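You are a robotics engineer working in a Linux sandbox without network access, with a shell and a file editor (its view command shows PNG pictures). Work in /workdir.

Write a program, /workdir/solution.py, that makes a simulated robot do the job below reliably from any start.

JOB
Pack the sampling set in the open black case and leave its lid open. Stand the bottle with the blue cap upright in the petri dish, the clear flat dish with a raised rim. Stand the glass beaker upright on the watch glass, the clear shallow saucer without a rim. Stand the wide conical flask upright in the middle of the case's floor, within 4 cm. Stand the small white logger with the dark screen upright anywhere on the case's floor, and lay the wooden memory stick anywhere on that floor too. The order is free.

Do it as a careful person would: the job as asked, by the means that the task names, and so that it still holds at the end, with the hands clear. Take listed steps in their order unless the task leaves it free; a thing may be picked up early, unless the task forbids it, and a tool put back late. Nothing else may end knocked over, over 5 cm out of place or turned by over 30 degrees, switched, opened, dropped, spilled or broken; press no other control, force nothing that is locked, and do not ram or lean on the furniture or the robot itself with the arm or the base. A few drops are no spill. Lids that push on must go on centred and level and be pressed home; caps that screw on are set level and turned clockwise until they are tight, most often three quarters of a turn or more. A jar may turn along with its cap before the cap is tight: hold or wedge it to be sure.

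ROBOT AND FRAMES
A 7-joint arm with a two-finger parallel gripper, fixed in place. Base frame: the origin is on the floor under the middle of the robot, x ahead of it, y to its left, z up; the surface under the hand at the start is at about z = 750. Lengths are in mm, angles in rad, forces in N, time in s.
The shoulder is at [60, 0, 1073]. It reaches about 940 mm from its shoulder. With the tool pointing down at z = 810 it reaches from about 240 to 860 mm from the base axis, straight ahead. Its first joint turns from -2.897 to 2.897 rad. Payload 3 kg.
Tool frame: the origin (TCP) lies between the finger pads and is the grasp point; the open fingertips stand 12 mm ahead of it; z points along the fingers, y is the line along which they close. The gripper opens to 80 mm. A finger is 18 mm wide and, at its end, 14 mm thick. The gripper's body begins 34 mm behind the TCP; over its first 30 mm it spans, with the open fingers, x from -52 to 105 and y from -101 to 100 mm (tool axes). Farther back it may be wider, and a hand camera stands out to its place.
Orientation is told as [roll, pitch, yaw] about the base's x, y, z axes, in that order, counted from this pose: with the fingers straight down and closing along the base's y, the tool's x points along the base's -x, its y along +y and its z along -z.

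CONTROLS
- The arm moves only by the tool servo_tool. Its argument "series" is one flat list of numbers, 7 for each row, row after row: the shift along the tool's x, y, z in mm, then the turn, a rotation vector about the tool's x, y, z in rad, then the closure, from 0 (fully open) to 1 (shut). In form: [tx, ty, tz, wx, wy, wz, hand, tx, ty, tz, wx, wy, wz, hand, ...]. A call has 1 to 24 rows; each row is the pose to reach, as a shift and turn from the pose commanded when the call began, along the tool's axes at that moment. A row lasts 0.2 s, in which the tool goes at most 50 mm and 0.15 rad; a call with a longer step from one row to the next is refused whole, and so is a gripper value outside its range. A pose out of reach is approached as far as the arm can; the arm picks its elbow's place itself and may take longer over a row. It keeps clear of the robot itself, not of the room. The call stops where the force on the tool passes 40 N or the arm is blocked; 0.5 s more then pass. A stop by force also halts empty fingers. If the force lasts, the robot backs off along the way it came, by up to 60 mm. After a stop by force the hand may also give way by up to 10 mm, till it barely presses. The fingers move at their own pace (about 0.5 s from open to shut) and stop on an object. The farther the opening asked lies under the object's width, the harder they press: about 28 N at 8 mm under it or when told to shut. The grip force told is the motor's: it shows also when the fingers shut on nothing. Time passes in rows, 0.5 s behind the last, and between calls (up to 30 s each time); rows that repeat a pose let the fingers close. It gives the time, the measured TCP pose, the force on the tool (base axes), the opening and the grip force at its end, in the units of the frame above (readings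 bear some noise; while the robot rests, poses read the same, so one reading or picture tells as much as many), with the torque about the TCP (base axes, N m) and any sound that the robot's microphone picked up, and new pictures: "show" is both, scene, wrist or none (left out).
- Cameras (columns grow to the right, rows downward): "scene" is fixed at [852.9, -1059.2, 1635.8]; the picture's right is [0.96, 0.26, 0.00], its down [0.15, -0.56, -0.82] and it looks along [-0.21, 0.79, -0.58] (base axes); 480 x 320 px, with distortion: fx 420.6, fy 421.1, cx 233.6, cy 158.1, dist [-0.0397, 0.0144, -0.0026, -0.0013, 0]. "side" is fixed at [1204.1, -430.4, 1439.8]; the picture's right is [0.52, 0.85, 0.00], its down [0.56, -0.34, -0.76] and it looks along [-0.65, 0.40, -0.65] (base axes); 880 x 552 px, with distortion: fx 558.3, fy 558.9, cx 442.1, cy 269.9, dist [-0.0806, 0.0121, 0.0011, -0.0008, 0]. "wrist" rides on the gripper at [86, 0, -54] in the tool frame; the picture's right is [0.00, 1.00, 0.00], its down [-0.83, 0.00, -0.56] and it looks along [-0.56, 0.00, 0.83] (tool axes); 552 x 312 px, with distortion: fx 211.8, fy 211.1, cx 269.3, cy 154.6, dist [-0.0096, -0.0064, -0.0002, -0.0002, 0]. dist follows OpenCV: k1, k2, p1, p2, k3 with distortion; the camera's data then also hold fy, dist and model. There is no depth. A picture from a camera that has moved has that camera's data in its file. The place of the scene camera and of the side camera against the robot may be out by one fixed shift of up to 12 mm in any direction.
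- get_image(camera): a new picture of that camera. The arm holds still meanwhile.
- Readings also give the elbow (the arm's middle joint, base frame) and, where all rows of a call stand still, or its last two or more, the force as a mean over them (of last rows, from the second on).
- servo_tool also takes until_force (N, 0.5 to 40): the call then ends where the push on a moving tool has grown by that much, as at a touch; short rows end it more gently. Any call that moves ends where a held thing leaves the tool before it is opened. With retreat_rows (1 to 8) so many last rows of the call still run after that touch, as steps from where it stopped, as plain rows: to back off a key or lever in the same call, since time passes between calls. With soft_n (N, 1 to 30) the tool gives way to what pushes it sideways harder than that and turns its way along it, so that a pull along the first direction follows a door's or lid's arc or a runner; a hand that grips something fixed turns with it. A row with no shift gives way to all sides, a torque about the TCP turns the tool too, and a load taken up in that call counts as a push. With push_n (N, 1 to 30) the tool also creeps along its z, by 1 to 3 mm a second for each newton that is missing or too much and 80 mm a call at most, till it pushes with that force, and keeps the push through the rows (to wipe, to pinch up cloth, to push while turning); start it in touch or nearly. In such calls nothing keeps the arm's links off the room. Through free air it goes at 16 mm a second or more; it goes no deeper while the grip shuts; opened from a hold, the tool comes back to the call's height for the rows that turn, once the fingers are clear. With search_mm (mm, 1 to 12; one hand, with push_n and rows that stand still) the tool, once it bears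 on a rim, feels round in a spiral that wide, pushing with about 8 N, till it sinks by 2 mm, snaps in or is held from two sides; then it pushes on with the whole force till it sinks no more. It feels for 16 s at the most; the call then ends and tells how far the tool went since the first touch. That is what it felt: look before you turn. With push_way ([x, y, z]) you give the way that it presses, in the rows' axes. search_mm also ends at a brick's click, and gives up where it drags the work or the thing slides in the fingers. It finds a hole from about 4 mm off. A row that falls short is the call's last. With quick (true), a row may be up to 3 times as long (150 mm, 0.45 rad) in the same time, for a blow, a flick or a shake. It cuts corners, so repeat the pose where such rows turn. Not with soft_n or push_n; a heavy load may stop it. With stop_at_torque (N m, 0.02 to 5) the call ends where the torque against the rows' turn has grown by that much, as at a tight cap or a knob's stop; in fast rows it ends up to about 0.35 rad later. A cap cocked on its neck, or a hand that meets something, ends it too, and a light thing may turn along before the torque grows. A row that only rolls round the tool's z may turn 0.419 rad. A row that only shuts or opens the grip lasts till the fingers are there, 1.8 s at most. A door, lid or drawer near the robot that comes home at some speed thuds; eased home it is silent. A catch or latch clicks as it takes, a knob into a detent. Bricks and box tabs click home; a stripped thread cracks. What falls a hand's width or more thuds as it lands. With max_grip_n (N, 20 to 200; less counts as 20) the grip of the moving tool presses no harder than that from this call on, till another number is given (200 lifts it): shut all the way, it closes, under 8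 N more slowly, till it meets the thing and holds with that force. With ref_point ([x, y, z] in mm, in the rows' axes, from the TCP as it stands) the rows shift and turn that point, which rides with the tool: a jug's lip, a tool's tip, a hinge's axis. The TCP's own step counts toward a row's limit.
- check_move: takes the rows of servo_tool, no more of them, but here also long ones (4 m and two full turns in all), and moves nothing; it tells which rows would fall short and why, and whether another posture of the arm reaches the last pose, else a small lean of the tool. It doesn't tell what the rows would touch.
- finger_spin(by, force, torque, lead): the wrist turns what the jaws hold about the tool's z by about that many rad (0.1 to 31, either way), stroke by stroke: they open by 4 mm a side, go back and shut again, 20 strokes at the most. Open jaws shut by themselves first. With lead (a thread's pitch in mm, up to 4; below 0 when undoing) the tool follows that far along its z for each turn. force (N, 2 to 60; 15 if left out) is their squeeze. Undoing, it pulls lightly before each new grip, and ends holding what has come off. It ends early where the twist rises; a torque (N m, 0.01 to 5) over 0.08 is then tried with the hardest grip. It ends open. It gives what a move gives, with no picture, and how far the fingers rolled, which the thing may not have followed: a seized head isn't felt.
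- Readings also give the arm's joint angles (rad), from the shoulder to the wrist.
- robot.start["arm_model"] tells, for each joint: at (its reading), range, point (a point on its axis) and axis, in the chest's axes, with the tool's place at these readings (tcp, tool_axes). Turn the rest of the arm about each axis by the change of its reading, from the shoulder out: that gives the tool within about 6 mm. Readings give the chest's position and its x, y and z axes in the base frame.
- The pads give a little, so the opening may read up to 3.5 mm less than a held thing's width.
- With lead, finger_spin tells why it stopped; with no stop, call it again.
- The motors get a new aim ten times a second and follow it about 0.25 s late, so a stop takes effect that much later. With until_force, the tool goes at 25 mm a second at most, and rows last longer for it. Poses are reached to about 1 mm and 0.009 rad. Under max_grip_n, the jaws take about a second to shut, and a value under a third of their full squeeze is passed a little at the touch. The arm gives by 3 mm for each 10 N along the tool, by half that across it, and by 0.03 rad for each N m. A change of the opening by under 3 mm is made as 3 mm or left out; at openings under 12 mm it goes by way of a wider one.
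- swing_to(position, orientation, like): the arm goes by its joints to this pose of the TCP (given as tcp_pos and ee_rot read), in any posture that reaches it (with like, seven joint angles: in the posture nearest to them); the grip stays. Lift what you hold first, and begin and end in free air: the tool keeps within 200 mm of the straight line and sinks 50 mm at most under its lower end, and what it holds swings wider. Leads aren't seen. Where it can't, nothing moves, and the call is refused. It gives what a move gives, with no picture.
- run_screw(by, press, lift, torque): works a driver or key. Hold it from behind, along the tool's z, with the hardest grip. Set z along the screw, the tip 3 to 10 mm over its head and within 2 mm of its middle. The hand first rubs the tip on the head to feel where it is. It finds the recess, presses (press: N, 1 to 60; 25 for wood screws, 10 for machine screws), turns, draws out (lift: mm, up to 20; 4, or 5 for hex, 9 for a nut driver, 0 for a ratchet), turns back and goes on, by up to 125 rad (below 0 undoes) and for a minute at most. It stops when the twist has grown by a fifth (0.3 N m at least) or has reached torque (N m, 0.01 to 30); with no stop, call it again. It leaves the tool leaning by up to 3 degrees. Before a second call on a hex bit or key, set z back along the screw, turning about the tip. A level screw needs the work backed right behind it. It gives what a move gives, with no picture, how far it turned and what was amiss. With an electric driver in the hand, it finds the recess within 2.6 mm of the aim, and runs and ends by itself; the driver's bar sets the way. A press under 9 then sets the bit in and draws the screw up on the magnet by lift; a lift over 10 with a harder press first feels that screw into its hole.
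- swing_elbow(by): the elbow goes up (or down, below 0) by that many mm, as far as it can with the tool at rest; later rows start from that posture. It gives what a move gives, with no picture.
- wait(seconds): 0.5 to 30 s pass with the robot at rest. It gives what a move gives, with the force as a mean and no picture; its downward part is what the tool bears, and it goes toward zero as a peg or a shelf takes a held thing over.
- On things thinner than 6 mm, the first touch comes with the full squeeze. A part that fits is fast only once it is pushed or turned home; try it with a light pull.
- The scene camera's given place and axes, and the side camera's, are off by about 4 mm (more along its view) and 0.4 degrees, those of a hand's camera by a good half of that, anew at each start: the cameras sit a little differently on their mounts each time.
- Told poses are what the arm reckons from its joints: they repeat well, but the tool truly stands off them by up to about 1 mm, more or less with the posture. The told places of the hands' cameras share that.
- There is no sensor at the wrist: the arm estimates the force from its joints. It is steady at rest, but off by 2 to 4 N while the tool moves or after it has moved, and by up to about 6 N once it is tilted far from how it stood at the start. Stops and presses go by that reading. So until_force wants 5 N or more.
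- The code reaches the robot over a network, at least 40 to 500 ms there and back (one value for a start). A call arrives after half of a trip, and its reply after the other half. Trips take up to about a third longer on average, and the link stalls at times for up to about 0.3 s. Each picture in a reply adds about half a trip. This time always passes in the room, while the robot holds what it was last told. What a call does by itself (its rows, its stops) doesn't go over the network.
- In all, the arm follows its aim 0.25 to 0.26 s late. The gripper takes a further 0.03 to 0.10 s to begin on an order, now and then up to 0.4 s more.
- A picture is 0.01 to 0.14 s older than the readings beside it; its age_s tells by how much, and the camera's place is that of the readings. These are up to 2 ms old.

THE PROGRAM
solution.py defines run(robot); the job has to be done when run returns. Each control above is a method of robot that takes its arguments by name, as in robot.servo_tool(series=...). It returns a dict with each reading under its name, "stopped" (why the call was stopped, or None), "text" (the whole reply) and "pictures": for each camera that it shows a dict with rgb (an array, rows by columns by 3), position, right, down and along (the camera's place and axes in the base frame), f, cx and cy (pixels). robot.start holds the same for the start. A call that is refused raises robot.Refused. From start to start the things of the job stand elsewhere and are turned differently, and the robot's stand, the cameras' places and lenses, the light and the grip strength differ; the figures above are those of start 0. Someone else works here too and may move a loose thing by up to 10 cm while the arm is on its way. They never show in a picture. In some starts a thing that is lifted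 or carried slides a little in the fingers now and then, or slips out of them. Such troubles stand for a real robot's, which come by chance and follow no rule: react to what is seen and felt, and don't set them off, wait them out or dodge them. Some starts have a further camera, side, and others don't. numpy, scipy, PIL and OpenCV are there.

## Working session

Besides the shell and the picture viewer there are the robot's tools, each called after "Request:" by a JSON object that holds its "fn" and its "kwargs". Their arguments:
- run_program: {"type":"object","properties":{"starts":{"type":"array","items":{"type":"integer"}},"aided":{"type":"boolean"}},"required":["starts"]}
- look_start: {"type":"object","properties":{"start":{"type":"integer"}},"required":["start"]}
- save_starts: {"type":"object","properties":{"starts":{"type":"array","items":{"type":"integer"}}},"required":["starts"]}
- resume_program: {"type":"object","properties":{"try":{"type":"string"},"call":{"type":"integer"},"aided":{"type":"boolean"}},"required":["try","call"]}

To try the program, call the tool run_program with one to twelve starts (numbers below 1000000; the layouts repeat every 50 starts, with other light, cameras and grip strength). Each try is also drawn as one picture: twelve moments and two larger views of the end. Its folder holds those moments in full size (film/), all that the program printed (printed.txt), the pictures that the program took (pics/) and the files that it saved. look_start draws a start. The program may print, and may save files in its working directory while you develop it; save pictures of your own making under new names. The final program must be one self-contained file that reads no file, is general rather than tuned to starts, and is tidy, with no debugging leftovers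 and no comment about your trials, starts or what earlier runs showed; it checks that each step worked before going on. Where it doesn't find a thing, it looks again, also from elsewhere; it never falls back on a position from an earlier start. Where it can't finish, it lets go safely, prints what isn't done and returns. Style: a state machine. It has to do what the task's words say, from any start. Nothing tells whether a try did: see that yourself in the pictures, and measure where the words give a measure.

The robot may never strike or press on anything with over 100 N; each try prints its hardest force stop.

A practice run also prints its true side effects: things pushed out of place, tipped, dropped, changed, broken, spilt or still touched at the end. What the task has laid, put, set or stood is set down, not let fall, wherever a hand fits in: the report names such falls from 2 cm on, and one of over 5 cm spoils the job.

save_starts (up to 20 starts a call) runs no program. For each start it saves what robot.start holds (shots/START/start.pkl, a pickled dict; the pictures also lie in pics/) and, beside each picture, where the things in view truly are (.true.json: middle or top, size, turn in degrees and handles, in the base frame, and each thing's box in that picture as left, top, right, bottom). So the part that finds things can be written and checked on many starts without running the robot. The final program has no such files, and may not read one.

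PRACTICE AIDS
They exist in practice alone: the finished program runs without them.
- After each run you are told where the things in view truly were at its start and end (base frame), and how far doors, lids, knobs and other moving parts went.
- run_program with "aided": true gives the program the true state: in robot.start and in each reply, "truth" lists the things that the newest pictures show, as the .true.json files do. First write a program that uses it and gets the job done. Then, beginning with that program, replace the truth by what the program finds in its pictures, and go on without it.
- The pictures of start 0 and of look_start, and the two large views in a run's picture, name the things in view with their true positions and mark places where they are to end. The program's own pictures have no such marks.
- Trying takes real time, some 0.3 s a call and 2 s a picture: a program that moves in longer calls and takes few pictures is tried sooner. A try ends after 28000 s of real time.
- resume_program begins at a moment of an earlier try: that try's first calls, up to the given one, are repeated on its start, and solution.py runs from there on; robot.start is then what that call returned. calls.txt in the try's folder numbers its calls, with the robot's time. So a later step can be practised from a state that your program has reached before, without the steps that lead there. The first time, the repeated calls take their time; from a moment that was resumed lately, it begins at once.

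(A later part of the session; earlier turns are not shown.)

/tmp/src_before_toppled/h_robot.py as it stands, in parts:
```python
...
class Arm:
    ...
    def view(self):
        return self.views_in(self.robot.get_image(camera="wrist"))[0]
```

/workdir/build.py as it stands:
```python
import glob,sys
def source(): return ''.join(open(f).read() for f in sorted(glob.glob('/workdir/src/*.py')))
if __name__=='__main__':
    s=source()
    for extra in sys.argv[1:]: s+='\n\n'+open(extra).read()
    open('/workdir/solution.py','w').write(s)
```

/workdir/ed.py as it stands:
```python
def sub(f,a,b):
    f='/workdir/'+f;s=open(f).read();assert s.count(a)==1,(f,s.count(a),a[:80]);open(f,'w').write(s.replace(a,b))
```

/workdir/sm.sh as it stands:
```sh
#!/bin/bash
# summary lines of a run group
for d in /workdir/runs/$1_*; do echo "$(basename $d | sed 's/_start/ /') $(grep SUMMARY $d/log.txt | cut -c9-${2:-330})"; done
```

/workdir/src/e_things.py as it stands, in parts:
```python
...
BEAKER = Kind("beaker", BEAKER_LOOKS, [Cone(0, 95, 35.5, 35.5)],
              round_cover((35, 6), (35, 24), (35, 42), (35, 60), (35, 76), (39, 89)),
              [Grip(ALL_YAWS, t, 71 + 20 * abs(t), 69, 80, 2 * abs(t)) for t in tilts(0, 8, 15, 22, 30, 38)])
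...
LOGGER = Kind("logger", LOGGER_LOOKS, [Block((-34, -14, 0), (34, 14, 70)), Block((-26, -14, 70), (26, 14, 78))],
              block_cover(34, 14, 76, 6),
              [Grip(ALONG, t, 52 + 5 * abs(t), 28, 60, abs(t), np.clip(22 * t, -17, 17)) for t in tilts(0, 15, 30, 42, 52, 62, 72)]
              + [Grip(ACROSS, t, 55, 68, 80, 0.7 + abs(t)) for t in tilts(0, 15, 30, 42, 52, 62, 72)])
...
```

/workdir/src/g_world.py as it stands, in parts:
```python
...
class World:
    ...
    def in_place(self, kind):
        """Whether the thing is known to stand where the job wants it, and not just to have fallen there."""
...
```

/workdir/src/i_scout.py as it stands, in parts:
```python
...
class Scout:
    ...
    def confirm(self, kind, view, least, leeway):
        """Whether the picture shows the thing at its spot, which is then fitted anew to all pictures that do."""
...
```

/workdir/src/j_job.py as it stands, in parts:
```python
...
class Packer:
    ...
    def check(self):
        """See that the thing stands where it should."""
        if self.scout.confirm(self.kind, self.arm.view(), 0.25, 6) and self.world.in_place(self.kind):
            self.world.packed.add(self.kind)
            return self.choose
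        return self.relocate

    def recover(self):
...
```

```bash
cd /workdir && cat > /tmp/e.py <<'EOF'
from ed import sub
sub('src/j_job.py','''        """See that the thing stands where it should."""
        if self.scout.confirm(self.kind, self.arm.view(), 0.25, 6) and self.world.in_place(self.kind):
            self.world.packed.add(self.kind)
            return self.choose
        return self.relocate
''','''        """See that the thing stands where it was put, and whether that is its place."""
        if not self.scout.confirm(self.kind, self.arm.view(), 0.25, 6):
            return self.relocate
        if self.world.in_place(self.kind):
            self.world.packed.add(self.kind)
        else:
            self.setbacks[self.kind] += 1
            self.scout.spout_known &= self.kind is not BEAKER
        return self.choose
''')
EOF
cp /tmp/e.py ./e_tmp.py && python e_tmp.py && rm e_tmp.py && sed -n 1,200p src/d_looks.py
```

```text
# ---------------------------------------------------------------- how the things look

def body(corners, count=48):
    return lambda frame, eye: outline(apply(frame, corners), eye, count)


def hoop(radius, z, count=48):
    return lambda frame, eye: ring_edges(frame, radius, z, count)


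def front(corners, count=32):
    """The outline of a face that shows only from the frame's -y."""
    def edges(frame, eye):
        facing = unit(frame[:3, 3] - eye) @ frame[:3, 1] > 0.25
        return outline(apply(frame, corners), eye, count) if facing else np.zeros((3, 0, 3))
    return edges


def patch_clue(layer, low, high, z, radius):
    """Where a patch of that radius, z over the ground, is high in one of the view's layers."""
    def clue(view, chart, ground, solids):
        flat, seen = chart.lay(view, np.clip((getattr(view, layer) - low) / (high - low), 0, 1), ground + z, solids)
        sigma = radius / 2 / chart.cell
        return blur(flat, sigma) - 0.6 * blur(flat, 3 * sigma), seen
    return clue


def ring_clue(radius, z, contrast, scale):
    """Where a ring of that radius, z over the ground, stands out by some contrast across it."""
    def clue(view, chart, ground, solids):
        fine = chart.cell * view.focal[0] / max(view.eye[2] - np.median(ground) - z, 60)
        flat, seen = chart.lay(view, blur(view.tone, 0.45 * fine + 0.1), ground + z, solids)
        seen = cv2.erode(seen, np.ones((5, 5)))
        bands = [chart.shifts(flat, ring(radius + step, 0, 32)) for step in (-4, 0, 4)]
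        masks = chart.shifts(seen, ring(radius, 0, 32))
        total = sum(np.clip(contrast(*band) / scale, 0, 1) * mask for *band, mask in zip(*bands, masks))
        return blur(total / (sum(masks) + 4), 0.7), sum(masks) / 32
    return clue


class Looks:
    """Clues to where a thing may be, the turns worth trying, the least fit, and its parts: edges, layer and response."""

    def __init__(self, clues, turns, least, *parts):
        self.clues, self.least, self.parts = clues, least, parts
        self.yaws = np.arange(turns) * 2 * np.pi / turns
        self.freedom = LEVEL if turns > 1 else SLIDE

    def matcher(self, solids=()):
        return lambda view, frame, reach: [
            Match(view, shape(frame, view.eye), getattr(view, layer), response, reach, solids)
            for shape, layer, response in self.parts]

    def laid(self, lay):
        """These looks for a thing whose own frame lies that way in the frame that is fitted."""
        return Looks([], 2, self.least, *[(lambda frame, eye, shape=shape: shape(frame @ lay, eye), *rest)
                                          for shape, *rest in self.parts])

    def refit(self, frame, views, solids=(), reaches=(5, 3)):
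        return fit(frame, views, self.matcher(solids), self.freedom, reaches)

    def search(self, views, chart, ground, allowed, solids=(), count=9):
        """The frame on the ground's allowed cells that fits the views best, and how well."""
        clues = [clue(view, chart, ground, solids) for clue in self.clues for view in views]
        score = sum(value * seen for value, seen in clues) / (sum(seen for _, seen in clues) + 0.5)
        solids = [s for s in solids if any(s.hides(v.eye, chart.points(ground + 9)[::8, ::8]).any() for v in views)]
        fits = [self.refit(flat_pose(*chart.xy[at], ground[at], yaw), views, solids, (5, 3) if len(self.yaws) == 1 else (9, 6))
                for at, _ in chart.peaks(score * allowed, count, 18) for yaw in self.yaws]
        fits = [self.refit(frame, views, solids) for _, frame in distinct([f[::-1] for f in fits], 3, 0.1, 3)]
        return max(fits, key=lambda f: f[1])


def lathe(*rings):
    return np.vstack([ring(radius, z) for radius, z in rings])


def upright_slab(half_x, half_z, radius, z, *ys):
    return rounded(half_x, half_z, radius, *ys)[:, [0, 2, 1]] + z * UP


def spout_yaw(frame, views):
    """The way in which the beaker's rim bulges."""
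    score, steps = np.zeros(72), np.arange(72)
    for view in views:
        circles = np.array([apply(frame, ring(radius, 94, 72)) for radius in np.arange(28, 45, 0.5)])
        tone = view.read(blur(view.tone, 0.6), view.project(circles))
        lines = ridge(tone[:-12], tone[6:-6], tone[12:]).clip(0) * view.sees(circles[16])
        rim = median_filter(lines[:11].argmax(0), 15, mode="wrap")
        for k, bulge in ((-2, 3), (-1, 6), (0, 8), (1, 6), (2, 3)):
            score += np.roll((lines[rim + bulge, steps] - lines[rim, steps]) / (lines.max(0) + 0.05), k)
    return yaw_of(frame) + np.radians(5 * np.argmax(score))


def lighter_inside(inner, middle, outer):
    return np.maximum(inner, middle) - outer


def unlike_inside(inner, middle, outer):
    return np.abs(inner - outer)


BOTTLE_LOOKS = Looks([patch_clue("blue", 0.15, 0.35, 135, 22)], 1, 0.55,
                     (body(lathe((23.3, 116), (23.3, 141.3))), "blue", step_down(0.2)),
                     (body(lathe((34, 1), (35, 6), (35, 96)), 24), "tone", any_step(0.06)))
BEAKER_LOOKS = Looks([ring_clue(34.5, 94, ridge, 0.07)], 1, 0.55, (hoop(34.1, 93.3), "tone", line(0.08)),
                     (body(lathe((33.5, 0.5), (35.3, 88)), 24), "tone", any_step(0.06)))
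FLASK_LOOKS = Looks([ring_clue(16.2, 143, ridge, 0.06), ring_clue(41.5, 3, unlike_inside, 0.05)], 1, 0.55,
                    (hoop(16.2, 143, 32), "tone", line(0.06)),
                    (body(lathe((41.5, 0), (41.2, 8.5), (19, 100)), 32), "tone", any_step(0.05)))
LOGGER_LOOKS = Looks([patch_clue("tone", 0.55, 0.8, 74, 14)], 12, 0.55,
                     (body(upright_slab(34, 37.3, 12, 38, -13.5, 13.5)), "tone", any_step(0.11)),
                     (front(upright_slab(30, 34, 9.5, 38, -14)), "tone", step_up(0.2)))
STICK_LOOKS = Looks([patch_clue("wood", 0.15, 0.35, 8, 12)], 12, 0.5,
                    (body(rounded(11, 26.3, 3, 1.5, 9.5) - (0, 6.3, 0), 40), "wood", step_down(0.2)),
                    (body(grid([-6, 6], [20, 32], [3, 7]), 10), "tone", step_down(0.15)))
WHITE_STICK_LOOKS = Looks([patch_clue("tone", 0.55, 0.8, 7, 10)], 12, 0.62,
                          (body(rounded(9.5, 16.5, 3, 1.5, 7) - (0, 6, 0), 36), "tone", step_down(0.2)),
                          (body(grid([-6, 6], [10.5, 22.5], [2, 6]), 10), "tone", step_down(0.15)))
PETRI_LOOKS = Looks([ring_clue(44, 10, lighter_inside, 0.03)], 1, 0.35,
                    (body(lathe((44.3, 1.5), (44, 14))), "tone", step_down(0.03)), (hoop(43.5, 13), "tone", line(0.03)))
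WATCH_GLASS_LOOKS = Looks([ring_clue(38.5, 11, lighter_inside, 0.03)], 1, 0.4, (hoop(40, 11.2), "tone", step_down(0.03)))
```

```bash
cd /workdir && cat > e_tmp.py <<'EOF'
from ed import sub
sub('src/j_job.py','''        """See that the thing stands where it was put, and whether that is its place."""
        if not self.scout.confirm(self.kind, self.arm.view(), 0.25, 6):
            return self.relocate
        if self.world.in_place(self.kind):
            self.world.packed.add(self.kind)
        else:
            self.setbacks[self.kind] += 1
            self.scout.spout_known &= self.kind is not BEAKER
        return self.choose
''','''        """See that the thing stands where it was put; off its berth it is sought anew, but for the hard to find logger."""
        if not self.scout.confirm(self.kind, self.arm.view(), 0.25, 6):
            return self.relocate
        if self.world.in_place(self.kind):
            self.world.packed.add(self.kind)
            return self.choose
        self.setbacks[self.kind] += self.kind is LOGGER
        return self.choose if self.kind is LOGGER else self.relocate
''')
EOF
python e_tmp.py && rm e_tmp.py && python build.py x/dev.py && echo ok
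```

```text
ok
```

Request:
{"fn": "run_program", "kwargs": {"starts": [277,278,279,280,281,282,283,284,285,286,287,288], "aided": true}}

```text
start 277: the program ran to its end; ended at 261 s after 145 calls; force stops 0; side effects: none; picture: runs/029_start277/film.png
truly, at the start (base frame, mm): wooden memory stick middle [800.0, 182.0, 851.0], turned 37.0 degrees; tool case top [555.0, -347.0, 754.0], turned 140.0 degrees; room logger middle [972.0, -18.0, 884.0], turned -83.0 degrees; water bottle middle [338.0, -170.0, 818.0], turned -110.0 degrees; petri dish middle [581.0, -457.0, 761.0], turned -130.0 degrees; lab beaker middle [465.0, -118.0, 797.0], turned 73.0 degrees; watch glass middle [442.0, -342.0, 759.0], turned -130.0 degrees; conical flask middle [198.0, -460.0, 822.0], turned 17.0 degrees; chromatograph plus key middle [298.0, 258.0, 974.0], slid to -0.0 (shut 0.0, open 2.0); cap middle [338.0, -170.0, 879.0], turned -110.0 degrees; ctrl key middle [536.0, 131.0, 771.0], slid to -0.0 (shut 0.0, open 3.0); fn key middle [553.0, 115.0, 771.0], slid to -0.0 (shut 0.0, open 3.0); shift key middle [549.0, 145.0, 771.0], slid to -0.0 (shut 0.0, open 3.0); alt key middle [570.0, 98.0, 771.0], slid to -0.0 (shut 0.0, open 3.0); backslash key middle [565.0, 130.0, 771.0], slid to -0.0 (shut 0.0, open 3.0); letter z key middle [578.0, 117.0, 771.0], slid to -0.0 (shut 0.0, open 3.0)
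truly, at the end (base frame, mm): wooden memory stick middle [649.0, -362.0, 759.0], turned -9.0 degrees; tool case top [556.0, -347.0, 754.0], turned 140.0 degrees; room logger middle [515.0, -273.0, 792.0], turned 35.0 degrees; water bottle middle [582.0, -456.0, 826.0], turned 17.0 degrees; petri dish middle [582.0, -457.0, 761.0], turned -130.0 degrees; lab beaker middle [442.0, -341.0, 811.0], turned -101.0 degrees; watch glass middle [443.0, -342.0, 759.0], turned -130.0 degrees; conical flask middle [558.0, -342.0, 826.0], turned -8.0 degrees; logger key middle [515.0, -273.0, 831.0], slid to -0.0 (shut 0.0, open 2.0); cap middle [582.0, -456.0, 886.0], turned 17.0 degrees; tool case lid middle [468.0, -454.0, 933.0], turned to 100.0 degrees (shut 0.0, open 100.0); tool case middle [556.0, -347.0, 770.0], turned 140.0 degrees; left key middle [745.0, -69.0, 771.0], slid to -0.0 (shut 0.0, open 3.0); down key middle [759.0, -82.0, 771.0], slid to -0.0 (shut 0.0, open 3.0); right key middle [773.0, -95.0, 771.0], slid to -0.0 (shut 0.0, open 3.0); second ctrl key middle [725.0, -50.0, 771.0], slid to -0.0 (shut 0.0, open 3.0)
truly, parts that move: chromatograph plus key slides from 0 (shut) to 2 (open) mm: -0 at the start, -0 to -0 on the way, -0 at the end; ctrl key slides from 0 (shut) to 3 (open) mm: -0 at the start, -0 to -0 on the way, -0 at the end; fn key slides from 0 (shut) to 3 (open) mm: -0 at the start, -0 to -0 on the way, -0 at the end; shift key slides from 0 (shut) to 3 (open) mm: -0 at the start, -0 to -0 on the way, -0 at the end; alt key slides from 0 (shut) to 3 (open) mm: -0 at the start, -0 to -0 on the way, -0 at the end; backslash key slides from 0 (shut) to 3 (open) mm: -0 at the start, -0 to -0 on the way, -0 at the end; letter z key slides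 from 0 (shut) to 3 (open) mm: -0 at the start, -0 to -0 on the way, -0 at the end; space key slides from 0 (shut) to 3 (open) mm: -0 at the start, -0 to -0 on the way, -0 at the end
All five things are packed.

start 278: the program ran to its end; ended at 278 s after 145 calls; force stops 0; side effects: none; picture: runs/029_start278/film.png
truly, at the start (base frame, mm): wooden memory stick middle [824.0, 170.0, 851.0], turned -80.0 degrees; tool case top [636.0, -279.0, 754.0], turned 125.0 degrees; room logger middle [963.0, 43.0, 884.0], turned 114.0 degrees; water bottle middle [460.0, -112.0, 818.0], turned -111.0 degrees; petri dish middle [633.0, -392.0, 761.0], turned -145.0 degrees; lab beaker middle [540.0, -38.0, 797.0], turned -170.0 degrees; watch glass middle [528.0, -245.0, 759.0], turned -145.0 degrees; conical flask middle [373.0, -460.0, 822.0], turned 89.0 degrees; cap middle [460.0, -112.0, 879.0], turned -111.0 degrees; tool case lid middle [523.0, -359.0, 933.0], turned to 100.0 degrees (shut 0.0, open 100.0); 10 mm spanner middle [535.0, -414.0, 753.0], turned -47.0 degrees
truly, at the end (base frame, mm): wooden memory stick middle [652.0, -191.0, 759.0], turned -115.0 degrees; room logger middle [584.0, -180.0, 792.0], turned -145.0 degrees; water bottle middle [634.0, -391.0, 826.0], turned -166.0 degrees; petri dish middle [633.0, -392.0, 761.0], turned -145.0 degrees; lab beaker middle [529.0, -244.0, 811.0], turned -130.0 degrees; watch glass middle [528.0, -245.0, 759.0], turned -145.0 degrees; conical flask middle [636.0, -280.0, 826.0], turned -128.0 degrees; logger key middle [584.0, -180.0, 831.0], slid to -0.0 (shut 0.0, open 2.0); small black box middle [740.0, -311.0, 817.0], turned -130.0 degrees; black box lid middle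 [752.0, -323.0, 819.0], turned -130.0 degrees; cap middle [634.0, -391.0, 886.0], turned -166.0 degrees; tool case lid middle [523.0, -359.0, 933.0], turned to 100.0 degrees (shut 0.0, open 100.0); tool case middle [636.0, -279.0, 770.0], turned 125.0 degrees; pad dot key middle [819.0, -69.0, 771.0], slid to -0.0 (shut 0.0, open 3.0); pad zero key middle [799.0, -49.0, 771.0], slid to -0.0 (shut 0.0, open 3.0); mouse left button middle [863.0, -110.0, 774.0], slid to -0.0 (shut 0.0, open 1.0)
truly, parts that move: tool case lid turns from 0 (shut) to 100 (open) degrees: 100 at the start, 100 to 100 on the way, 100 at the end; space key slides from 0 (shut) to 3 (open) mm: -0 at the start, -0 to -0 on the way, -0 at the end; second alt key slides from 0 (shut) to 3 (open) mm: -0 at the start, -0 to -0 on the way, -0 at the end; alt key slides from 0 (shut) to 3 (open) mm: -0 at the start, -0 to -0 on the way, -0 at the end; sys key slides from 0 (shut) to 3 (open) mm: -0 at the start, -0 to -0 on the way, -0 at the end; letter b key slides from 0 (shut) to 3 (open) mm: -0 at the start, -0 to -0 on the way, -0 at the end; letter n key slides from 0 (shut) to 3 (open) mm: -0 at the start, -0 to -0 on the way, -0 at the end; monitor screen turns from 0 (shut) to 14 (open) degrees: -0 at the start, -0 to -0 on the way, -0 at the end
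All five things are packed.

start 279: the simulator could not run this start; take another

start 280: the program ran to its end; ended at 246 s after 138 calls; force stops 0; side effects: none; picture: runs/029_start280/film.png
truly, at the start (base frame, mm): wooden memory stick middle [468.0, 671.0, 851.0], turned 10.0 degrees; tool case top [609.0, 191.0, 754.0], turned -90.0 degrees; room logger middle [686.0, 667.0, 884.0], turned 12.0 degrees; water bottle middle [385.0, 153.0, 818.0], turned 148.0 degrees; petri dish middle [677.0, 281.0, 761.0], turned 0.0 degrees; lab beaker middle [371.0, 283.0, 797.0], turned -121.0 degrees; watch glass middle [677.0, 101.0, 759.0], turned 0.0 degrees; conical flask middle [682.0, -33.0, 822.0], turned 39.0 degrees; cap middle [385.0, 153.0, 879.0], turned 148.0 degrees; space key middle [405.0, 474.0, 771.0], slid to -0.0 (shut 0.0, open 3.0); alt key middle [334.0, 473.0, 771.0], slid to -0.0 (shut 0.0, open 3.0); second alt key middle [476.0, 476.0, 771.0], slid to -0.0 (shut 0.0, open 3.0); fn key middle [310.0, 472.0, 771.0], slid to -0.0 (shut 0.0, open 3.0); letter b key middle [402.0, 493.0, 771.0], slid to -0.0 (shut 0.0, open 3.0); letter v key middle [383.0, 493.0, 771.0], slid to -0.0 (shut 0.0, open 3.0); letter n key middle [421.0, 494.0, 771.0], slid to -0.0 (shut 0.0, open 3.0)
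truly, at the end (base frame, mm): wooden memory stick middle [561.0, 271.0, 759.0], turned -59.0 degrees; tool case top [609.0, 191.0, 754.0], turned -90.0 degrees; room logger middle [546.0, 110.0, 792.0], turned -104.0 degrees; water bottle middle [677.0, 282.0, 826.0], turned -2.0 degrees; petri dish middle [677.0, 281.0, 761.0], turned 0.0 degrees; lab beaker middle [676.0, 100.0, 811.0], turned 15.0 degrees; watch glass middle [678.0, 101.0, 759.0], turned 0.0 degrees; conical flask middle [610.0, 192.0, 826.0], turned 39.0 degrees; logger key middle [546.0, 110.0, 831.0], slid to -0.0 (shut 0.0, open 2.0); cap middle [677.0, 282.0, 886.0], turned -2.0 degrees; tool case lid middle [747.0, 192.0, 933.0], turned to 100.0 degrees (shut 0.0, open 100.0); tool case middle [609.0, 191.0, 770.0], turned -90.0 degrees; small black box middle [795.0, 268.0, 792.0], turned -90.0 degrees; 10 mm spanner middle [756.0, 242.0, 753.0], turned 98.0 degrees; menu key middle [524.0, 477.0, 771.0], slid to -0.0 (shut 0.0, open 3.0); sys key middle [500.0, 476.0, 771.0], slid to -0.0 (shut 0.0, open 3.0)
truly, parts that move: space key slides from 0 (shut) to 3 (open) mm: -0 at the start, -0 to -0 on the way, -0 at the end; alt key slides from 0 (shut) to 3 (open) mm: -0 at the start, -0 to -0 on the way, -0 at the end; second alt key slides from 0 (shut) to 3 (open) mm: -0 at the start, -0 to -0 on the way, -0 at the end; fn key slides from 0 (shut) to 3 (open) mm: -0 at the start, -0 to -0 on the way, -0 at the end; letter b key slides from 0 (shut) to 3 (open) mm: -0 at the start, -0 to -0 on the way, -0 at the end; letter v key slides from 0 (shut) to 3 (open) mm: -0 at the start, -0 to -0 on the way, -0 at the end; letter n key slides from 0 (shut) to 3 (open) mm: -0 at the start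, -0 to -0 on the way, -0 at the end; chromatograph standby key slides from 0 (shut) to 2 (open) mm: -0 at the start, -0 to -0 on the way, -0 at the end
All five things are packed.

start 281: the program ran to its end; ended at 276 s after 169 calls; force stops 0; side effects: none; picture: runs/029_start281/film.png
truly, at the start (base frame, mm): wooden memory stick middle [404.0, 652.0, 851.0], turned 147.0 degrees; tool case top [550.0, 220.0, 754.0], turned -90.0 degrees; room logger middle [505.0, 653.0, 884.0], turned 142.0 degrees; water bottle middle [352.0, 133.0, 818.0], turned -29.0 degrees; petri dish middle [618.0, 310.0, 761.0], turned 0.0 degrees; lab beaker middle [318.0, 260.0, 797.0], turned -14.0 degrees; watch glass middle [618.0, 130.0, 759.0], turned 0.0 degrees; conical flask middle [522.0, -15.0, 822.0], turned -79.0 degrees; cap middle [352.0, 133.0, 879.0], turned -29.0 degrees; tool case lid middle [688.0, 220.0, 933.0], turned to 100.0 degrees (shut 0.0, open 100.0); tool case middle [550.0, 220.0, 770.0], turned -90.0 degrees; 10 mm spanner middle [690.0, 274.0, 842.0], turned 92.0 degrees
truly, at the end (base frame, mm): wooden memory stick middle [486.0, 300.0, 759.0], turned -135.0 degrees; tool case top [550.0, 220.0, 754.0], turned -90.0 degrees; room logger middle [503.0, 155.0, 792.0], turned 150.0 degrees; water bottle middle [617.0, 311.0, 826.0], turned 136.0 degrees; petri dish middle [618.0, 310.0, 761.0], turned 0.0 degrees; lab beaker middle [620.0, 130.0, 811.0], turned -164.0 degrees; watch glass middle [618.0, 130.0, 759.0], turned 0.0 degrees; conical flask middle [552.0, 219.0, 826.0], turned -35.0 degrees; logger key middle [503.0, 155.0, 831.0], slid to -0.0 (shut 0.0, open 2.0); cap middle [617.0, 311.0, 886.0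], turned 136.0 degrees; tool case lid middle [688.0, 220.0, 933.0], turned to 100.0 degrees (shut 0.0, open 100.0); tool case middle [550.0, 220.0, 770.0], turned -90.0 degrees; 10 mm spanner middle [690.0, 274.0, 842.0], turned 92.0 degrees; small black box middle [702.0, 268.0, 792.0], turned -90.0 degrees; second ctrl key middle [448.0, 478.0, 771.0], slid to -0.0 (shut 0.0, open 3.0); left key middle [476.0, 478.0, 771.0], slid to -0.0 (shut 0.0, open 3.0)
truly, parts that move: tool case lid turns from 0 (shut) to 100 (open) degrees: 100 at the start, 100 to 100 on the way, 100 at the end; second alt key slides from 0 (shut) to 3 (open) mm: -0 at the start, -0 to -0 on the way, -0 at the end; sys key slides from 0 (shut) to 3 (open) mm: -0 at the start, -0 to -0 on the way, -0 at the end; space key slides from 0 (shut) to 3 (open) mm: -0 at the start, -0 to -0 on the way, -0 at the end; menu key slides from 0 (shut) to 3 (open) mm: -0 at the start, -0 to -0 on the way, -0 at the end; logger key slides from 0 (shut) to 2 (open) mm: -0 at the start, -0 to -0 on the way, -0 at the end; monitor screen turns from 0 (shut) to 14 (open) degrees: -0 at the start, -0.1 to -0 on the way, -0.1 at the end; prt key slides from 0 (shut) to 3 (open) mm: -0 at the start, -0 to -0 on the way, -0 at the end
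All five things are packed.

start 282: the program ran to its end; ended at 238 s after 143 calls; force stops 0; side effects: none; picture: runs/029_start282/film.png
truly, at the start (base frame, mm): wooden memory stick middle [660.0, -405.0, 851.0], turned 153.0 degrees; tool case top [220.0, -550.0, 754.0], turned -180.0 degrees; room logger middle [651.0, -529.0, 884.0], turned 61.0 degrees; water bottle middle [148.0, -255.0, 818.0], turned 10.0 degrees; petri dish middle [310.0, -618.0, 761.0], turned -90.0 degrees; lab beaker middle [147.0, -360.0, 797.0], turned -81.0 degrees; watch glass middle [130.0, -618.0, 759.0], turned -90.0 degrees; conical flask middle [21.0, -349.0, 822.0], turned -10.0 degrees; tool case lid middle [220.0, -688.0, 933.0], turned to 100.0 degrees (shut 0.0, open 100.0); 10 mm spanner middle [274.0, -690.0, 842.0], turned 2.0 degrees; tool case middle [220.0, -550.0, 770.0], turned -180.0 degrees; cap middle [148.0, -255.0, 879.0], turned 10.0 degrees; small black box middle [268.0, -702.0, 792.0], turned -180.0 degrees; black box lid middle [268.0, -714.0, 793.0], turned -180.0 degrees; vial cap middle [204.0, -800.0, 782.0], turned -90.0 degrees; vial cap middle [247.0, -800.0, 782.0], turned -90.0 degrees
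truly, at the end (base frame, mm): wooden memory stick middle [299.0, -503.0, 759.0], turned -165.0 degrees; tool case top [220.0, -550.0, 754.0], turned -180.0 degrees; room logger middle [156.0, -503.0, 792.0], turned 45.0 degrees; water bottle middle [309.0, -618.0, 826.0], turned 176.0 degrees; petri dish middle [310.0, -618.0, 761.0], turned -90.0 degrees; lab beaker middle [129.0, -620.0, 811.0], turned 76.0 degrees; watch glass middle [130.0, -618.0, 759.0], turned -90.0 degrees; conical flask middle [220.0, -551.0, 826.0], turned 20.0 degrees; logger key middle [156.0, -503.0, 831.0], slid to -0.0 (shut 0.0, open 2.0); cap middle [309.0, -618.0, 886.0], turned 176.0 degrees; tool case lid middle [220.0, -688.0, 933.0], turned to 100.0 degrees (shut 0.0, open 100.0); tool case middle [220.0, -550.0, 770.0], turned -180.0 degrees; 10 mm spanner middle [274.0, -690.0, 842.0], turned 2.0 degrees; small black box middle [268.0, -702.0, 792.0], turned -180.0 degrees; black box lid middle [268.0, -714.0, 793.0], turned -180.0 degrees; second ctrl key middle [478.0, -448.0, 771.0], slid to -0.0 (shut 0.0, open 3.0)
truly, parts that move: tool case lid turns from 0 (shut) to 100 (open) degrees: 100 at the start, 100 to 100 on the way, 100 at the end; second alt key slides from 0 (shut) to 3 (open) mm: -0 at the start, -0 to -0 on the way, -0 at the end; space key slides from 0 (shut) to 3 (open) mm: -0 at the start, -0 to -0 on the way, -0 at the end; sys key slides from 0 (shut) to 3 (open) mm: -0 at the start, -0 to -0 on the way, -0 at the end; menu key slides from 0 (shut) to 3 (open) mm: -0 at the start, -0 to -0 on the way, -0 at the end; letter m key slides from 0 (shut) to 3 (open) mm: -0 at the start, -0 to -0 on the way, -0 at the end; logger key slides from 0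 (shut) to 2 (open) mm: -0 at the start, -0 to -0 on the way, -0 at the end; monitor screen turns from 0 (shut) to 14 (open) degrees: -0 at the start, -0 to -0 on the way, -0 at the end
All five things are packed.

start 283: the program ran to its end; ended at 247 s after 139 calls; force stops 0; side effects: none; picture: runs/029_start283/film.png
truly, at the start (base frame, mm): wooden memory stick middle [829.0, 98.0, 851.0], turned -10.0 degrees; tool case top [584.0, -360.0, 754.0], turned 26.0 degrees; room logger middle [935.0, 13.0, 884.0], turned 21.0 degrees; water bottle middle [285.0, -217.0, 818.0], turned 8.0 degrees; petri dish middle [474.0, -339.0, 761.0], turned 116.0 degrees; lab beaker middle [395.0, -162.0, 797.0], turned -8.0 degrees; watch glass middle [635.0, -260.0, 759.0], turned 116.0 degrees; conical flask middle [333.0, -533.0, 822.0], turned -155.0 degrees; tool case lid middle [524.0, -236.0, 933.0], turned to 100.0 degrees (shut 0.0, open 100.0); cap middle [285.0, -217.0, 879.0], turned 8.0 degrees; chromatograph standby key middle [307.0, 248.0, 1163.0], slid to -0.0 (shut 0.0, open 2.0); chromatograph cool key middle [289.0, 267.0, 1163.0], slid to -0.0 (shut 0.0, open 2.0); space key middle [622.0, 49.0, 771.0], slid to -0.0 (shut 0.0, open 3.0); alt key middle [570.0, 98.0, 771.0], slid to -0.0 (shut 0.0, open 3.0); fn key middle [553.0, 115.0, 771.0], slid to -0.0 (shut 0.0, open 3.0); chromatograph plus key middle [298.0, 258.0, 974.0], slid to -0.0 (shut 0.0, open 2.0)
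truly, at the end (base frame, mm): wooden memory stick middle [533.0, -440.0, 759.0], turned -154.0 degrees; tool case top [584.0, -360.0, 754.0], turned 26.0 degrees; room logger middle [677.0, -369.0, 792.0], turned 41.0 degrees; water bottle middle [473.0, -339.0, 826.0], turned 64.0 degrees; petri dish middle [474.0, -339.0, 761.0], turned 116.0 degrees; lab beaker middle [637.0, -259.0, 811.0], turned -122.0 degrees; watch glass middle [635.0, -260.0, 759.0], turned 116.0 degrees; conical flask middle [583.0, -362.0, 826.0], turned -142.0 degrees; logger key middle [677.0, -369.0, 831.0], slid to -0.0 (shut 0.0, open 2.0); cap middle [473.0, -339.0, 886.0], turned 64.0 degrees; tool case lid middle [524.0, -236.0, 933.0], turned to 100.0 degrees (shut 0.0, open 100.0); tool case middle [584.0, -360.0, 770.0], turned 26.0 degrees; small black box middle [802.0, -354.0, 815.0], turned -130.0 degrees; vial cap middle [781.0, -492.0, 782.0], turned -45.0 degrees; black box lid middle [811.0, -362.0, 816.0], turned -130.0 degrees; sample vial middle [781.0, -492.0, 768.0], turned -45.0 degrees
truly, parts that move: tool case lid turns from 0 (shut) to 100 (open) degrees: 100 at the start, 100 to 100 on the way, 100 at the end; chromatograph standby key slides from 0 (shut) to 2 (open) mm: -0 at the start, -0 to -0 on the way, -0 at the end; chromatograph cool key slides from 0 (shut) to 2 (open) mm: -0 at the start, -0 to -0 on the way, -0 at the end; space key slides from 0 (shut) to 3 (open) mm: -0 at the start, -0 to -0 on the way, -0 at the end; alt key slides from 0 (shut) to 3 (open) mm: -0 at the start, -0 to -0 on the way, -0 at the end; fn key slides from 0 (shut) to 3 (open) mm: -0 at the start, -0 to -0 on the way, -0 at the end; chromatograph plus key slides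 from 0 (shut) to 2 (open) mm: -0 at the start, -0 to -0 on the way, -0 at the end; second alt key slides from 0 (shut) to 3 (open) mm: -0 at the start, -0 to -0 on the way, -0 at the end
All five things are packed.

start 284: the program ran to its end; ended at 237 s after 132 calls; force stops 0; side effects: none; picture: runs/029_start284/film.png
truly, at the start (base frame, mm): wooden memory stick middle [672.0, 206.0, 851.0], turned -34.0 degrees; tool case top [509.0, -268.0, 754.0], turned -135.0 degrees; room logger middle [851.0, -13.0, 884.0], turned -46.0 degrees; water bottle middle [273.0, -214.0, 818.0], turned -160.0 degrees; petri dish middle [621.0, -253.0, 761.0], turned -45.0 degrees; lab beaker middle [399.0, -122.0, 797.0], turned -135.0 degrees; watch glass middle [493.0, -380.0, 759.0], turned -45.0 degrees; conical flask middle [287.0, -390.0, 822.0], turned 73.0 degrees; ctrl key middle [430.0, 166.0, 771.0], slid to -0.0 (shut 0.0, open 3.0); fn key middle [447.0, 150.0, 771.0], slid to -0.0 (shut 0.0, open 3.0); chromatograph plus key middle [192.0, 293.0, 974.0], slid to -0.0 (shut 0.0, open 2.0); alt key middle [464.0, 133.0, 771.0], slid to -0.0 (shut 0.0, open 3.0); shift key middle [443.0, 180.0, 771.0], slid to -0.0 (shut 0.0, open 3.0); backslash key middle [459.0, 165.0, 771.0], slid to -0.0 (shut 0.0, open 3.0); letter z key middle [472.0, 152.0, 771.0], slid to -0.0 (shut 0.0, open 3.0); chromatograph standby key middle [202.0, 284.0, 1163.0], slid to -0.0 (shut 0.0, open 2.0)
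truly, at the end (base frame, mm): wooden memory stick middle [520.0, -190.0, 759.0], turned -90.0 degrees; tool case top [509.0, -268.0, 754.0], turned -135.0 degrees; room logger middle [418.0, -291.0, 792.0], turned -90.0 degrees; water bottle middle [618.0, -255.0, 826.0], turned 20.0 degrees; petri dish middle [621.0, -253.0, 761.0], turned -45.0 degrees; lab beaker middle [493.0, -382.0, 811.0], turned 90.0 degrees; watch glass middle [493.0, -380.0, 759.0], turned -45.0 degrees; conical flask middle [508.0, -269.0, 826.0], turned 178.0 degrees; logger key middle [418.0, -291.0, 831.0], slid to -0.0 (shut 0.0, open 2.0); cap middle [618.0, -255.0, 886.0], turned 20.0 degrees; tool case lid middle [607.0, -366.0, 933.0], turned to 100.0 degrees (shut 0.0, open 100.0); tool case middle [509.0, -268.0, 770.0], turned -135.0 degrees; 10 mm spanner middle [647.0, -330.0, 842.0], turned 47.0 degrees; small black box middle [651.0, -342.0, 792.0], turned -135.0 degrees; black box lid middle [659.0, -351.0, 793.0], turned -135.0 degrees; second ctrl key middle [619.0, -14.0, 771.0], slid to -0.0 (shut 0.0, open 3.0)
truly, parts that move: ctrl key slides from 0 (shut) to 3 (open) mm: -0 at the start, -0 to -0 on the way, -0 at the end; fn key slides from 0 (shut) to 3 (open) mm: -0 at the start, -0 to -0 on the way, -0 at the end; chromatograph plus key slides from 0 (shut) to 2 (open) mm: -0 at the start, -0 to -0 on the way, -0 at the end; alt key slides from 0 (shut) to 3 (open) mm: -0 at the start, -0 to -0 on the way, -0 at the end; shift key slides from 0 (shut) to 3 (open) mm: -0 at the start, -0 to -0 on the way, -0 at the end; backslash key slides from 0 (shut) to 3 (open) mm: -0 at the start, -0 to -0 on the way, -0 at the end; letter z key slides from 0 (shut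) to 3 (open) mm: -0 at the start, -0 to -0 on the way, -0 at the end; chromatograph standby key slides from 0 (shut) to 2 (open) mm: -0 at the start, -0 to -0 on the way, -0 at the end
All five things are packed.

start 285: the program ran to its end; ended at 233 s after 153 calls; force stops 0; side effects: none; picture: runs/029_start285/film.png
truly, at the start (base frame, mm): wooden memory stick middle [390.0, 725.0, 851.0], turned 90.0 degrees; tool case top [603.0, 221.0, 754.0], turned 171.0 degrees; room logger middle [606.0, 721.0, 884.0], turned 109.0 degrees; water bottle middle [336.0, 155.0, 818.0], turned 65.0 degrees; petri dish middle [681.0, 139.0, 761.0], turned -99.0 degrees; lab beaker middle [311.0, 309.0, 797.0], turned -75.0 degrees; watch glass middle [503.0, 169.0, 759.0], turned -99.0 degrees; conical flask middle [562.0, -26.0, 822.0], turned 161.0 degrees; tool case lid middle [580.0, 85.0, 933.0], turned to 100.0 degrees (shut 0.0, open 100.0); 10 mm spanner middle [628.0, 56.0, 753.0], turned -3.0 degrees; cap middle [336.0, 155.0, 879.0], turned 65.0 degrees
truly, at the end (base frame, mm): wooden memory stick middle [550.0, 294.0, 759.0], turned 110.0 degrees; tool case top [603.0, 221.0, 754.0], turned 171.0 degrees; room logger middle [677.0, 273.0, 792.0], turned 80.0 degrees; water bottle middle [683.0, 138.0, 826.0], turned 71.0 degrees; petri dish middle [681.0, 139.0, 761.0], turned -99.0 degrees; lab beaker middle [503.0, 170.0, 811.0], turned -85.0 degrees; watch glass middle [503.0, 169.0, 759.0], turned -99.0 degrees; conical flask middle [595.0, 221.0, 826.0], turned -67.0 degrees; logger key middle [677.0, 273.0, 831.0], slid to -0.0 (shut 0.0, open 2.0); small black box middle [747.0, 318.0, 832.0], turned -95.0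 degrees; black box lid middle [763.0, 317.0, 834.0], turned -95.0 degrees; cap middle [683.0, 138.0, 886.0], turned 71.0 degrees; tool case lid middle [580.0, 85.0, 933.0], turned to 100.0 degrees (shut 0.0, open 100.0); tool case middle [603.0, 221.0, 770.0], turned 171.0 degrees; right key middle [564.0, 529.0, 771.0], slid to -0.0 (shut 0.0, open 3.0); pad zero key middle [600.0, 530.0, 771.0], slid to -0.0 (shut 0.0, open 3.0)
truly, parts that move: tool case lid turns from 0 (shut) to 100 (open) degrees: 100 at the start, 100 to 100 on the way, 100 at the end; second alt key slides from 0 (shut) to 3 (open) mm: -0 at the start, -0 to -0 on the way, -0 at the end; sys key slides from 0 (shut) to 3 (open) mm: -0 at the start, -0 to -0 on the way, -0 at the end; space key slides from 0 (shut) to 3 (open) mm: -0 at the start, -0 to -0 on the way, -0 at the end; menu key slides from 0 (shut) to 3 (open) mm: -0 at the start, -0 to -0 on the way, -0 at the end; prt key slides from 0 (shut) to 3 (open) mm: -0 at the start, -0 to -0 on the way, -0 at the end; scr key slides from 0 (shut) to 3 (open) mm: -0 at the start, -0 to -0 on the way, -0 at the end; function twelve key slides from 0 (shut) to 3 (open) mm: -0 at the start, -0 to -0 on the way, -0 at the end
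All five things are packed.

start 286: the program ran to its end; ended at 300 s after 165 calls; force stops 0; side effects: none; picture: runs/029_start286/film.png
truly, at the start (base frame, mm): wooden memory stick middle [787.0, 212.0, 851.0], turned -10.0 degrees; tool case top [603.0, -238.0, 754.0], turned 44.0 degrees; room logger middle [889.0, 120.0, 884.0], turned 50.0 degrees; water bottle middle [407.0, -161.0, 818.0], turned -52.0 degrees; petri dish middle [491.0, -251.0, 761.0], turned 134.0 degrees; lab beaker middle [491.0, -23.0, 797.0], turned 180.0 degrees; watch glass middle [621.0, -127.0, 759.0], turned 134.0 degrees; conical flask middle [194.0, -248.0, 822.0], turned 75.0 degrees; tool case lid middle [508.0, -138.0, 933.0], turned to 100.0 degrees (shut 0.0, open 100.0); chromatograph plus key middle [262.0, 364.0, 974.0], slid to -0.0 (shut 0.0, open 2.0); fn key middle [518.0, 221.0, 771.0], slid to -0.0 (shut 0.0, open 3.0); alt key middle [535.0, 204.0, 771.0], slid to -0.0 (shut 0.0, open 3.0); chromatograph standby key middle [272.0, 354.0, 1163.0], slid to -0.0 (shut 0.0, open 2.0); ctrl key middle [501.0, 237.0, 771.0], slid to -0.0 (shut 0.0, open 3.0); backslash key middle [529.0, 236.0, 771.0], slid to -0.0 (shut 0.0, open 3.0); letter z key middle [543.0, 223.0, 771.0], slid to -0.0 (shut 0.0, open 3.0)
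truly, at the end (base frame, mm): wooden memory stick middle [589.0, -342.0, 759.0], turned 179.0 degrees; tool case top [603.0, -238.0, 754.0], turned 44.0 degrees; room logger middle [556.0, -306.0, 792.0], turned 73.0 degrees; water bottle middle [494.0, -253.0, 826.0], turned 156.0 degrees; petri dish middle [491.0, -251.0, 761.0], turned 134.0 degrees; lab beaker middle [621.0, -127.0, 811.0], turned -17.0 degrees; watch glass middle [621.0, -127.0, 759.0], turned 134.0 degrees; conical flask middle [588.0, -223.0, 826.0], turned 88.0 degrees; logger key middle [556.0, -306.0, 831.0], slid to -0.0 (shut 0.0, open 2.0); black box lid middle [695.0, -243.0, 789.0], turned -134.0 degrees; cap middle [494.0, -253.0, 886.0], turned 156.0 degrees; tool case lid middle [508.0, -138.0, 933.0], turned to 100.0 degrees (shut 0.0, open 100.0); small black box middle [694.0, -242.0, 777.0], turned -134.0 degrees; vial cap middle [776.0, -355.0, 782.0], turned -45.0 degrees; vial cap middle [745.0, -386.0, 782.0], turned -45.0 degrees; tool case middle [603.0, -238.0, 770.0], turned 44.0 degrees
truly, parts that move: tool case lid turns from 0 (shut) to 100 (open) degrees: 100 at the start, 100 to 100 on the way, 100 at the end; chromatograph plus key slides from 0 (shut) to 2 (open) mm: -0 at the start, -0 to -0 on the way, -0 at the end; fn key slides from 0 (shut) to 3 (open) mm: -0 at the start, -0 to -0 on the way, -0 at the end; alt key slides from 0 (shut) to 3 (open) mm: -0 at the start, -0 to -0 on the way, -0 at the end; chromatograph standby key slides from 0 (shut) to 2 (open) mm: -0 at the start, -0 to -0 on the way, -0 at the end; ctrl key slides from 0 (shut) to 3 (open) mm: -0 at the start, -0 to -0 on the way, -0 at the end; backslash key slides from 0 (shut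) to 3 (open) mm: -0 at the start, -0 to -0 on the way, -0 at the end; letter z key slides from 0 (shut) to 3 (open) mm: -0 at the start, -0 to -0 on the way, -0 at the end
All five things are packed.

start 287: the program ran to its end; ended at 274 s after 159 calls; force stops 0; side effects: none; picture: runs/029_start287/film.png
truly, at the start (base frame, mm): wooden memory stick middle [628.0, 615.0, 851.0], turned -66.0 degrees; tool case top [745.0, -8.0, 754.0], turned -176.0 degrees; room logger middle [663.0, 672.0, 884.0], turned -12.0 degrees; water bottle middle [341.0, 9.0, 818.0], turned 176.0 degrees; petri dish middle [839.0, -70.0, 761.0], turned -86.0 degrees; lab beaker middle [413.0, 278.0, 797.0], turned -73.0 degrees; watch glass middle [659.0, -81.0, 759.0], turned -86.0 degrees; conical flask middle [385.0, -189.0, 822.0], turned 19.0 degrees; space key middle [355.0, 424.0, 771.0], slid to -0.0 (shut 0.0, open 3.0); alt key middle [284.0, 423.0, 771.0], slid to -0.0 (shut 0.0, open 3.0); letter v key middle [333.0, 443.0, 771.0], slid to -0.0 (shut 0.0, open 3.0); letter c key middle [314.0, 442.0, 771.0], slid to -0.0 (shut 0.0, open 3.0); letter b key middle [352.0, 443.0, 771.0], slid to -0.0 (shut 0.0, open 3.0); letter x key middle [295.0, 442.0, 771.0], slid to -0.0 (shut 0.0, open 3.0); letter n key middle [371.0, 444.0, 771.0], slid to -0.0 (shut 0.0, open 3.0); fn key middle [260.0, 422.0, 771.0], slid to -0.0 (shut 0.0, open 3.0)
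truly, at the end (base frame, mm): wooden memory stick middle [664.0, 47.0, 759.0], turned 49.0 degrees; tool case top [745.0, -8.0, 754.0], turned -176.0 degrees; room logger middle [755.0, 72.0, 792.0], turned 168.0 degrees; water bottle middle [839.0, -69.0, 826.0], turned -75.0 degrees; petri dish middle [839.0, -70.0, 761.0], turned -86.0 degrees; lab beaker middle [658.0, -84.0, 811.0], turned 49.0 degrees; watch glass middle [659.0, -81.0, 759.0], turned -86.0 degrees; conical flask middle [744.0, -10.0, 826.0], turned 38.0 degrees; logger key middle [755.0, 72.0, 831.0], slid to -0.0 (shut 0.0, open 2.0); black box lid middle [682.0, 218.0, 785.0], turned -90.0 degrees; small black box middle [683.0, 218.0, 773.0], turned -90.0 degrees; vial cap middle [850.0, 154.0, 782.0], turned 0.0 degrees; vial cap middle [850.0, 197.0, 782.0], turned 0.0 degrees; cap middle [839.0, -69.0, 886.0], turned -75.0 degrees; vial cap middle [893.0, 154.0, 782.0], turned 0.0 degrees; tool case middle [745.0, -8.0, 770.0], turned -176.0 degrees
truly, parts that move: space key slides from 0 (shut) to 3 (open) mm: -0 at the start, -0 to -0 on the way, -0 at the end; alt key slides from 0 (shut) to 3 (open) mm: -0 at the start, -0 to -0 on the way, -0 at the end; letter v key slides from 0 (shut) to 3 (open) mm: -0 at the start, -0 to -0 on the way, -0 at the end; letter c key slides from 0 (shut) to 3 (open) mm: -0 at the start, -0 to -0 on the way, -0 at the end; letter b key slides from 0 (shut) to 3 (open) mm: -0 at the start, -0 to -0 on the way, -0 at the end; letter x key slides from 0 (shut) to 3 (open) mm: -0 at the start, -0 to -0 on the way, -0 at the end; letter n key slides from 0 (shut) to 3 (open) mm: -0 at the start, -0 to -0 on the way, -0 at the end; fn key slides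 from 0 (shut) to 3 (open) mm: -0 at the start, -0 to -0 on the way, -0 at the end
All five things are packed.

start 288: the program ran to its end; ended at 234 s after 133 calls; force stops 0; side effects: none; picture: runs/029_start288/film.png
truly, at the start (base frame, mm): wooden memory stick middle [399.0, 678.0, 851.0], turned 13.0 degrees; tool case top [600.0, 170.0, 754.0], turned -90.0 degrees; room logger middle [663.0, 672.0, 884.0], turned -12.0 degrees; water bottle middle [377.0, 71.0, 818.0], turned 53.0 degrees; petri dish middle [668.0, 260.0, 761.0], turned 0.0 degrees; lab beaker middle [416.0, 266.0, 797.0], turned 73.0 degrees; watch glass middle [668.0, 80.0, 759.0], turned 0.0 degrees; conical flask middle [585.0, -88.0, 822.0], turned -127.0 degrees; cap middle [377.0, 71.0, 879.0], turned 53.0 degrees
truly, at the end (base frame, mm): wooden memory stick middle [537.0, 249.0, 759.0], turned 30.0 degrees; tool case top [600.0, 170.0, 754.0], turned -90.0 degrees; room logger middle [569.0, 90.0, 792.0], turned -180.0 degrees; water bottle middle [667.0, 260.0, 826.0], turned -127.0 degrees; petri dish middle [668.0, 260.0, 761.0], turned 0.0 degrees; lab beaker middle [669.0, 81.0, 811.0], turned -137.0 degrees; watch glass middle [668.0, 80.0, 759.0], turned 0.0 degrees; conical flask middle [601.0, 169.0, 826.0], turned -67.0 degrees; logger key middle [569.0, 90.0, 831.0], slid to -0.0 (shut 0.0, open 2.0); cap middle [667.0, 260.0, 886.0], turned -127.0 degrees; tool case lid middle [738.0, 170.0, 933.0], turned to 100.0 degrees (shut 0.0, open 100.0); tool case middle [600.0, 170.0, 770.0], turned -90.0 degrees; small black box middle [752.0, 218.0, 792.0], turned -90.0 degrees; black box lid middle [764.0, 218.0, 793.0], turned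 -90.0 degrees; second ctrl key middle [498.0, 428.0, 771.0], slid to -0.0 (shut 0.0, open 3.0); left key middle [526.0, 428.0, 771.0], slid to -0.0 (shut 0.0, open 3.0)
truly, parts that move: tool case lid turns from 0 (shut) to 100 (open) degrees: 100 at the start, 100 to 100 on the way, 100 at the end; second alt key slides from 0 (shut) to 3 (open) mm: -0 at the start, -0 to -0 on the way, -0 at the end; space key slides from 0 (shut) to 3 (open) mm: -0 at the start, -0 to -0 on the way, -0 at the end; sys key slides from 0 (shut) to 3 (open) mm: -0 at the start, -0 to -0 on the way, -0 at the end; menu key slides from 0 (shut) to 3 (open) mm: -0 at the start, -0 to -0 on the way, -0 at the end; second ctrl key slides from 0 (shut) to 3 (open) mm: -0 at the start, -0 to -0 on the way, -0 at the end; logger key slides from 0 (shut) to 2 (open) mm: -0 at the start, -0 to -0 on the way, -0 at the end; monitor screen turns from 0 (shut) to 14 (open) degrees: -0 at the start, -0.1 to -0 on the way, -0.1 at the end
All five things are packed.
```

```bash
cd /workdir && ./sm.sh 029 260
```

```text
029 277 woo log bea1 bot1 fla5 659s calls146 relocate flask
029 278 woo log bea1 bot1 fla1 709s calls146 moved conical flask 63 t0 @approach flask; moved conical flask 8 t0 @approach flask; relocate flask
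029 280 woo log bea2 bot1 fla1 607s calls139 
029 281 woo log bea2 bot1 fla2 666s calls170 moved wooden memory stick 30 t0 @approach stick; relocate stick; stop@hoist logger:stopped in row 7: the held thing left the tool; the commande; recover logger; relocate logger
029 282 woo log bea2 bot1 fla1 587s calls144 moved lab beaker 26 t0 @approach beaker; moved lab beaker 30 t0 @approach beaker; relocate beaker; moved lab beaker 31 t0 @relocate beaker
029 283 woo log bea2 bot1 fla2 647s calls140 moved conical flask 88 t0 @approach flask; relocate flask
029 284 woo log bea2 bot4 fla1 613s calls133 
029 285 woo log bea1 bot2 fla8 605s calls154 slide@try_hold flask [  0.4  -1.5 -21.8] true[  0.2  -1.3 -25. ]; release flask; relocate flask
029 286 woo log bea0 bot4 fla21 679s calls166 push_box box
029 287 woo log bea3 bot1 fla2 654s calls160 slide@aim stick [-3.3  2.9 -9.7] true[-0.7  0.5 -7. ]; retry stick; slide@try_hold logger [ -0.2  -0.8 -13.4] true[  0.4  -0.1 -24. ]; stop@try_hold logger:stopped in row 3: the held thing left the tool; the command
029 288 woo log bea1 bot1 fla1 636s calls134 
```

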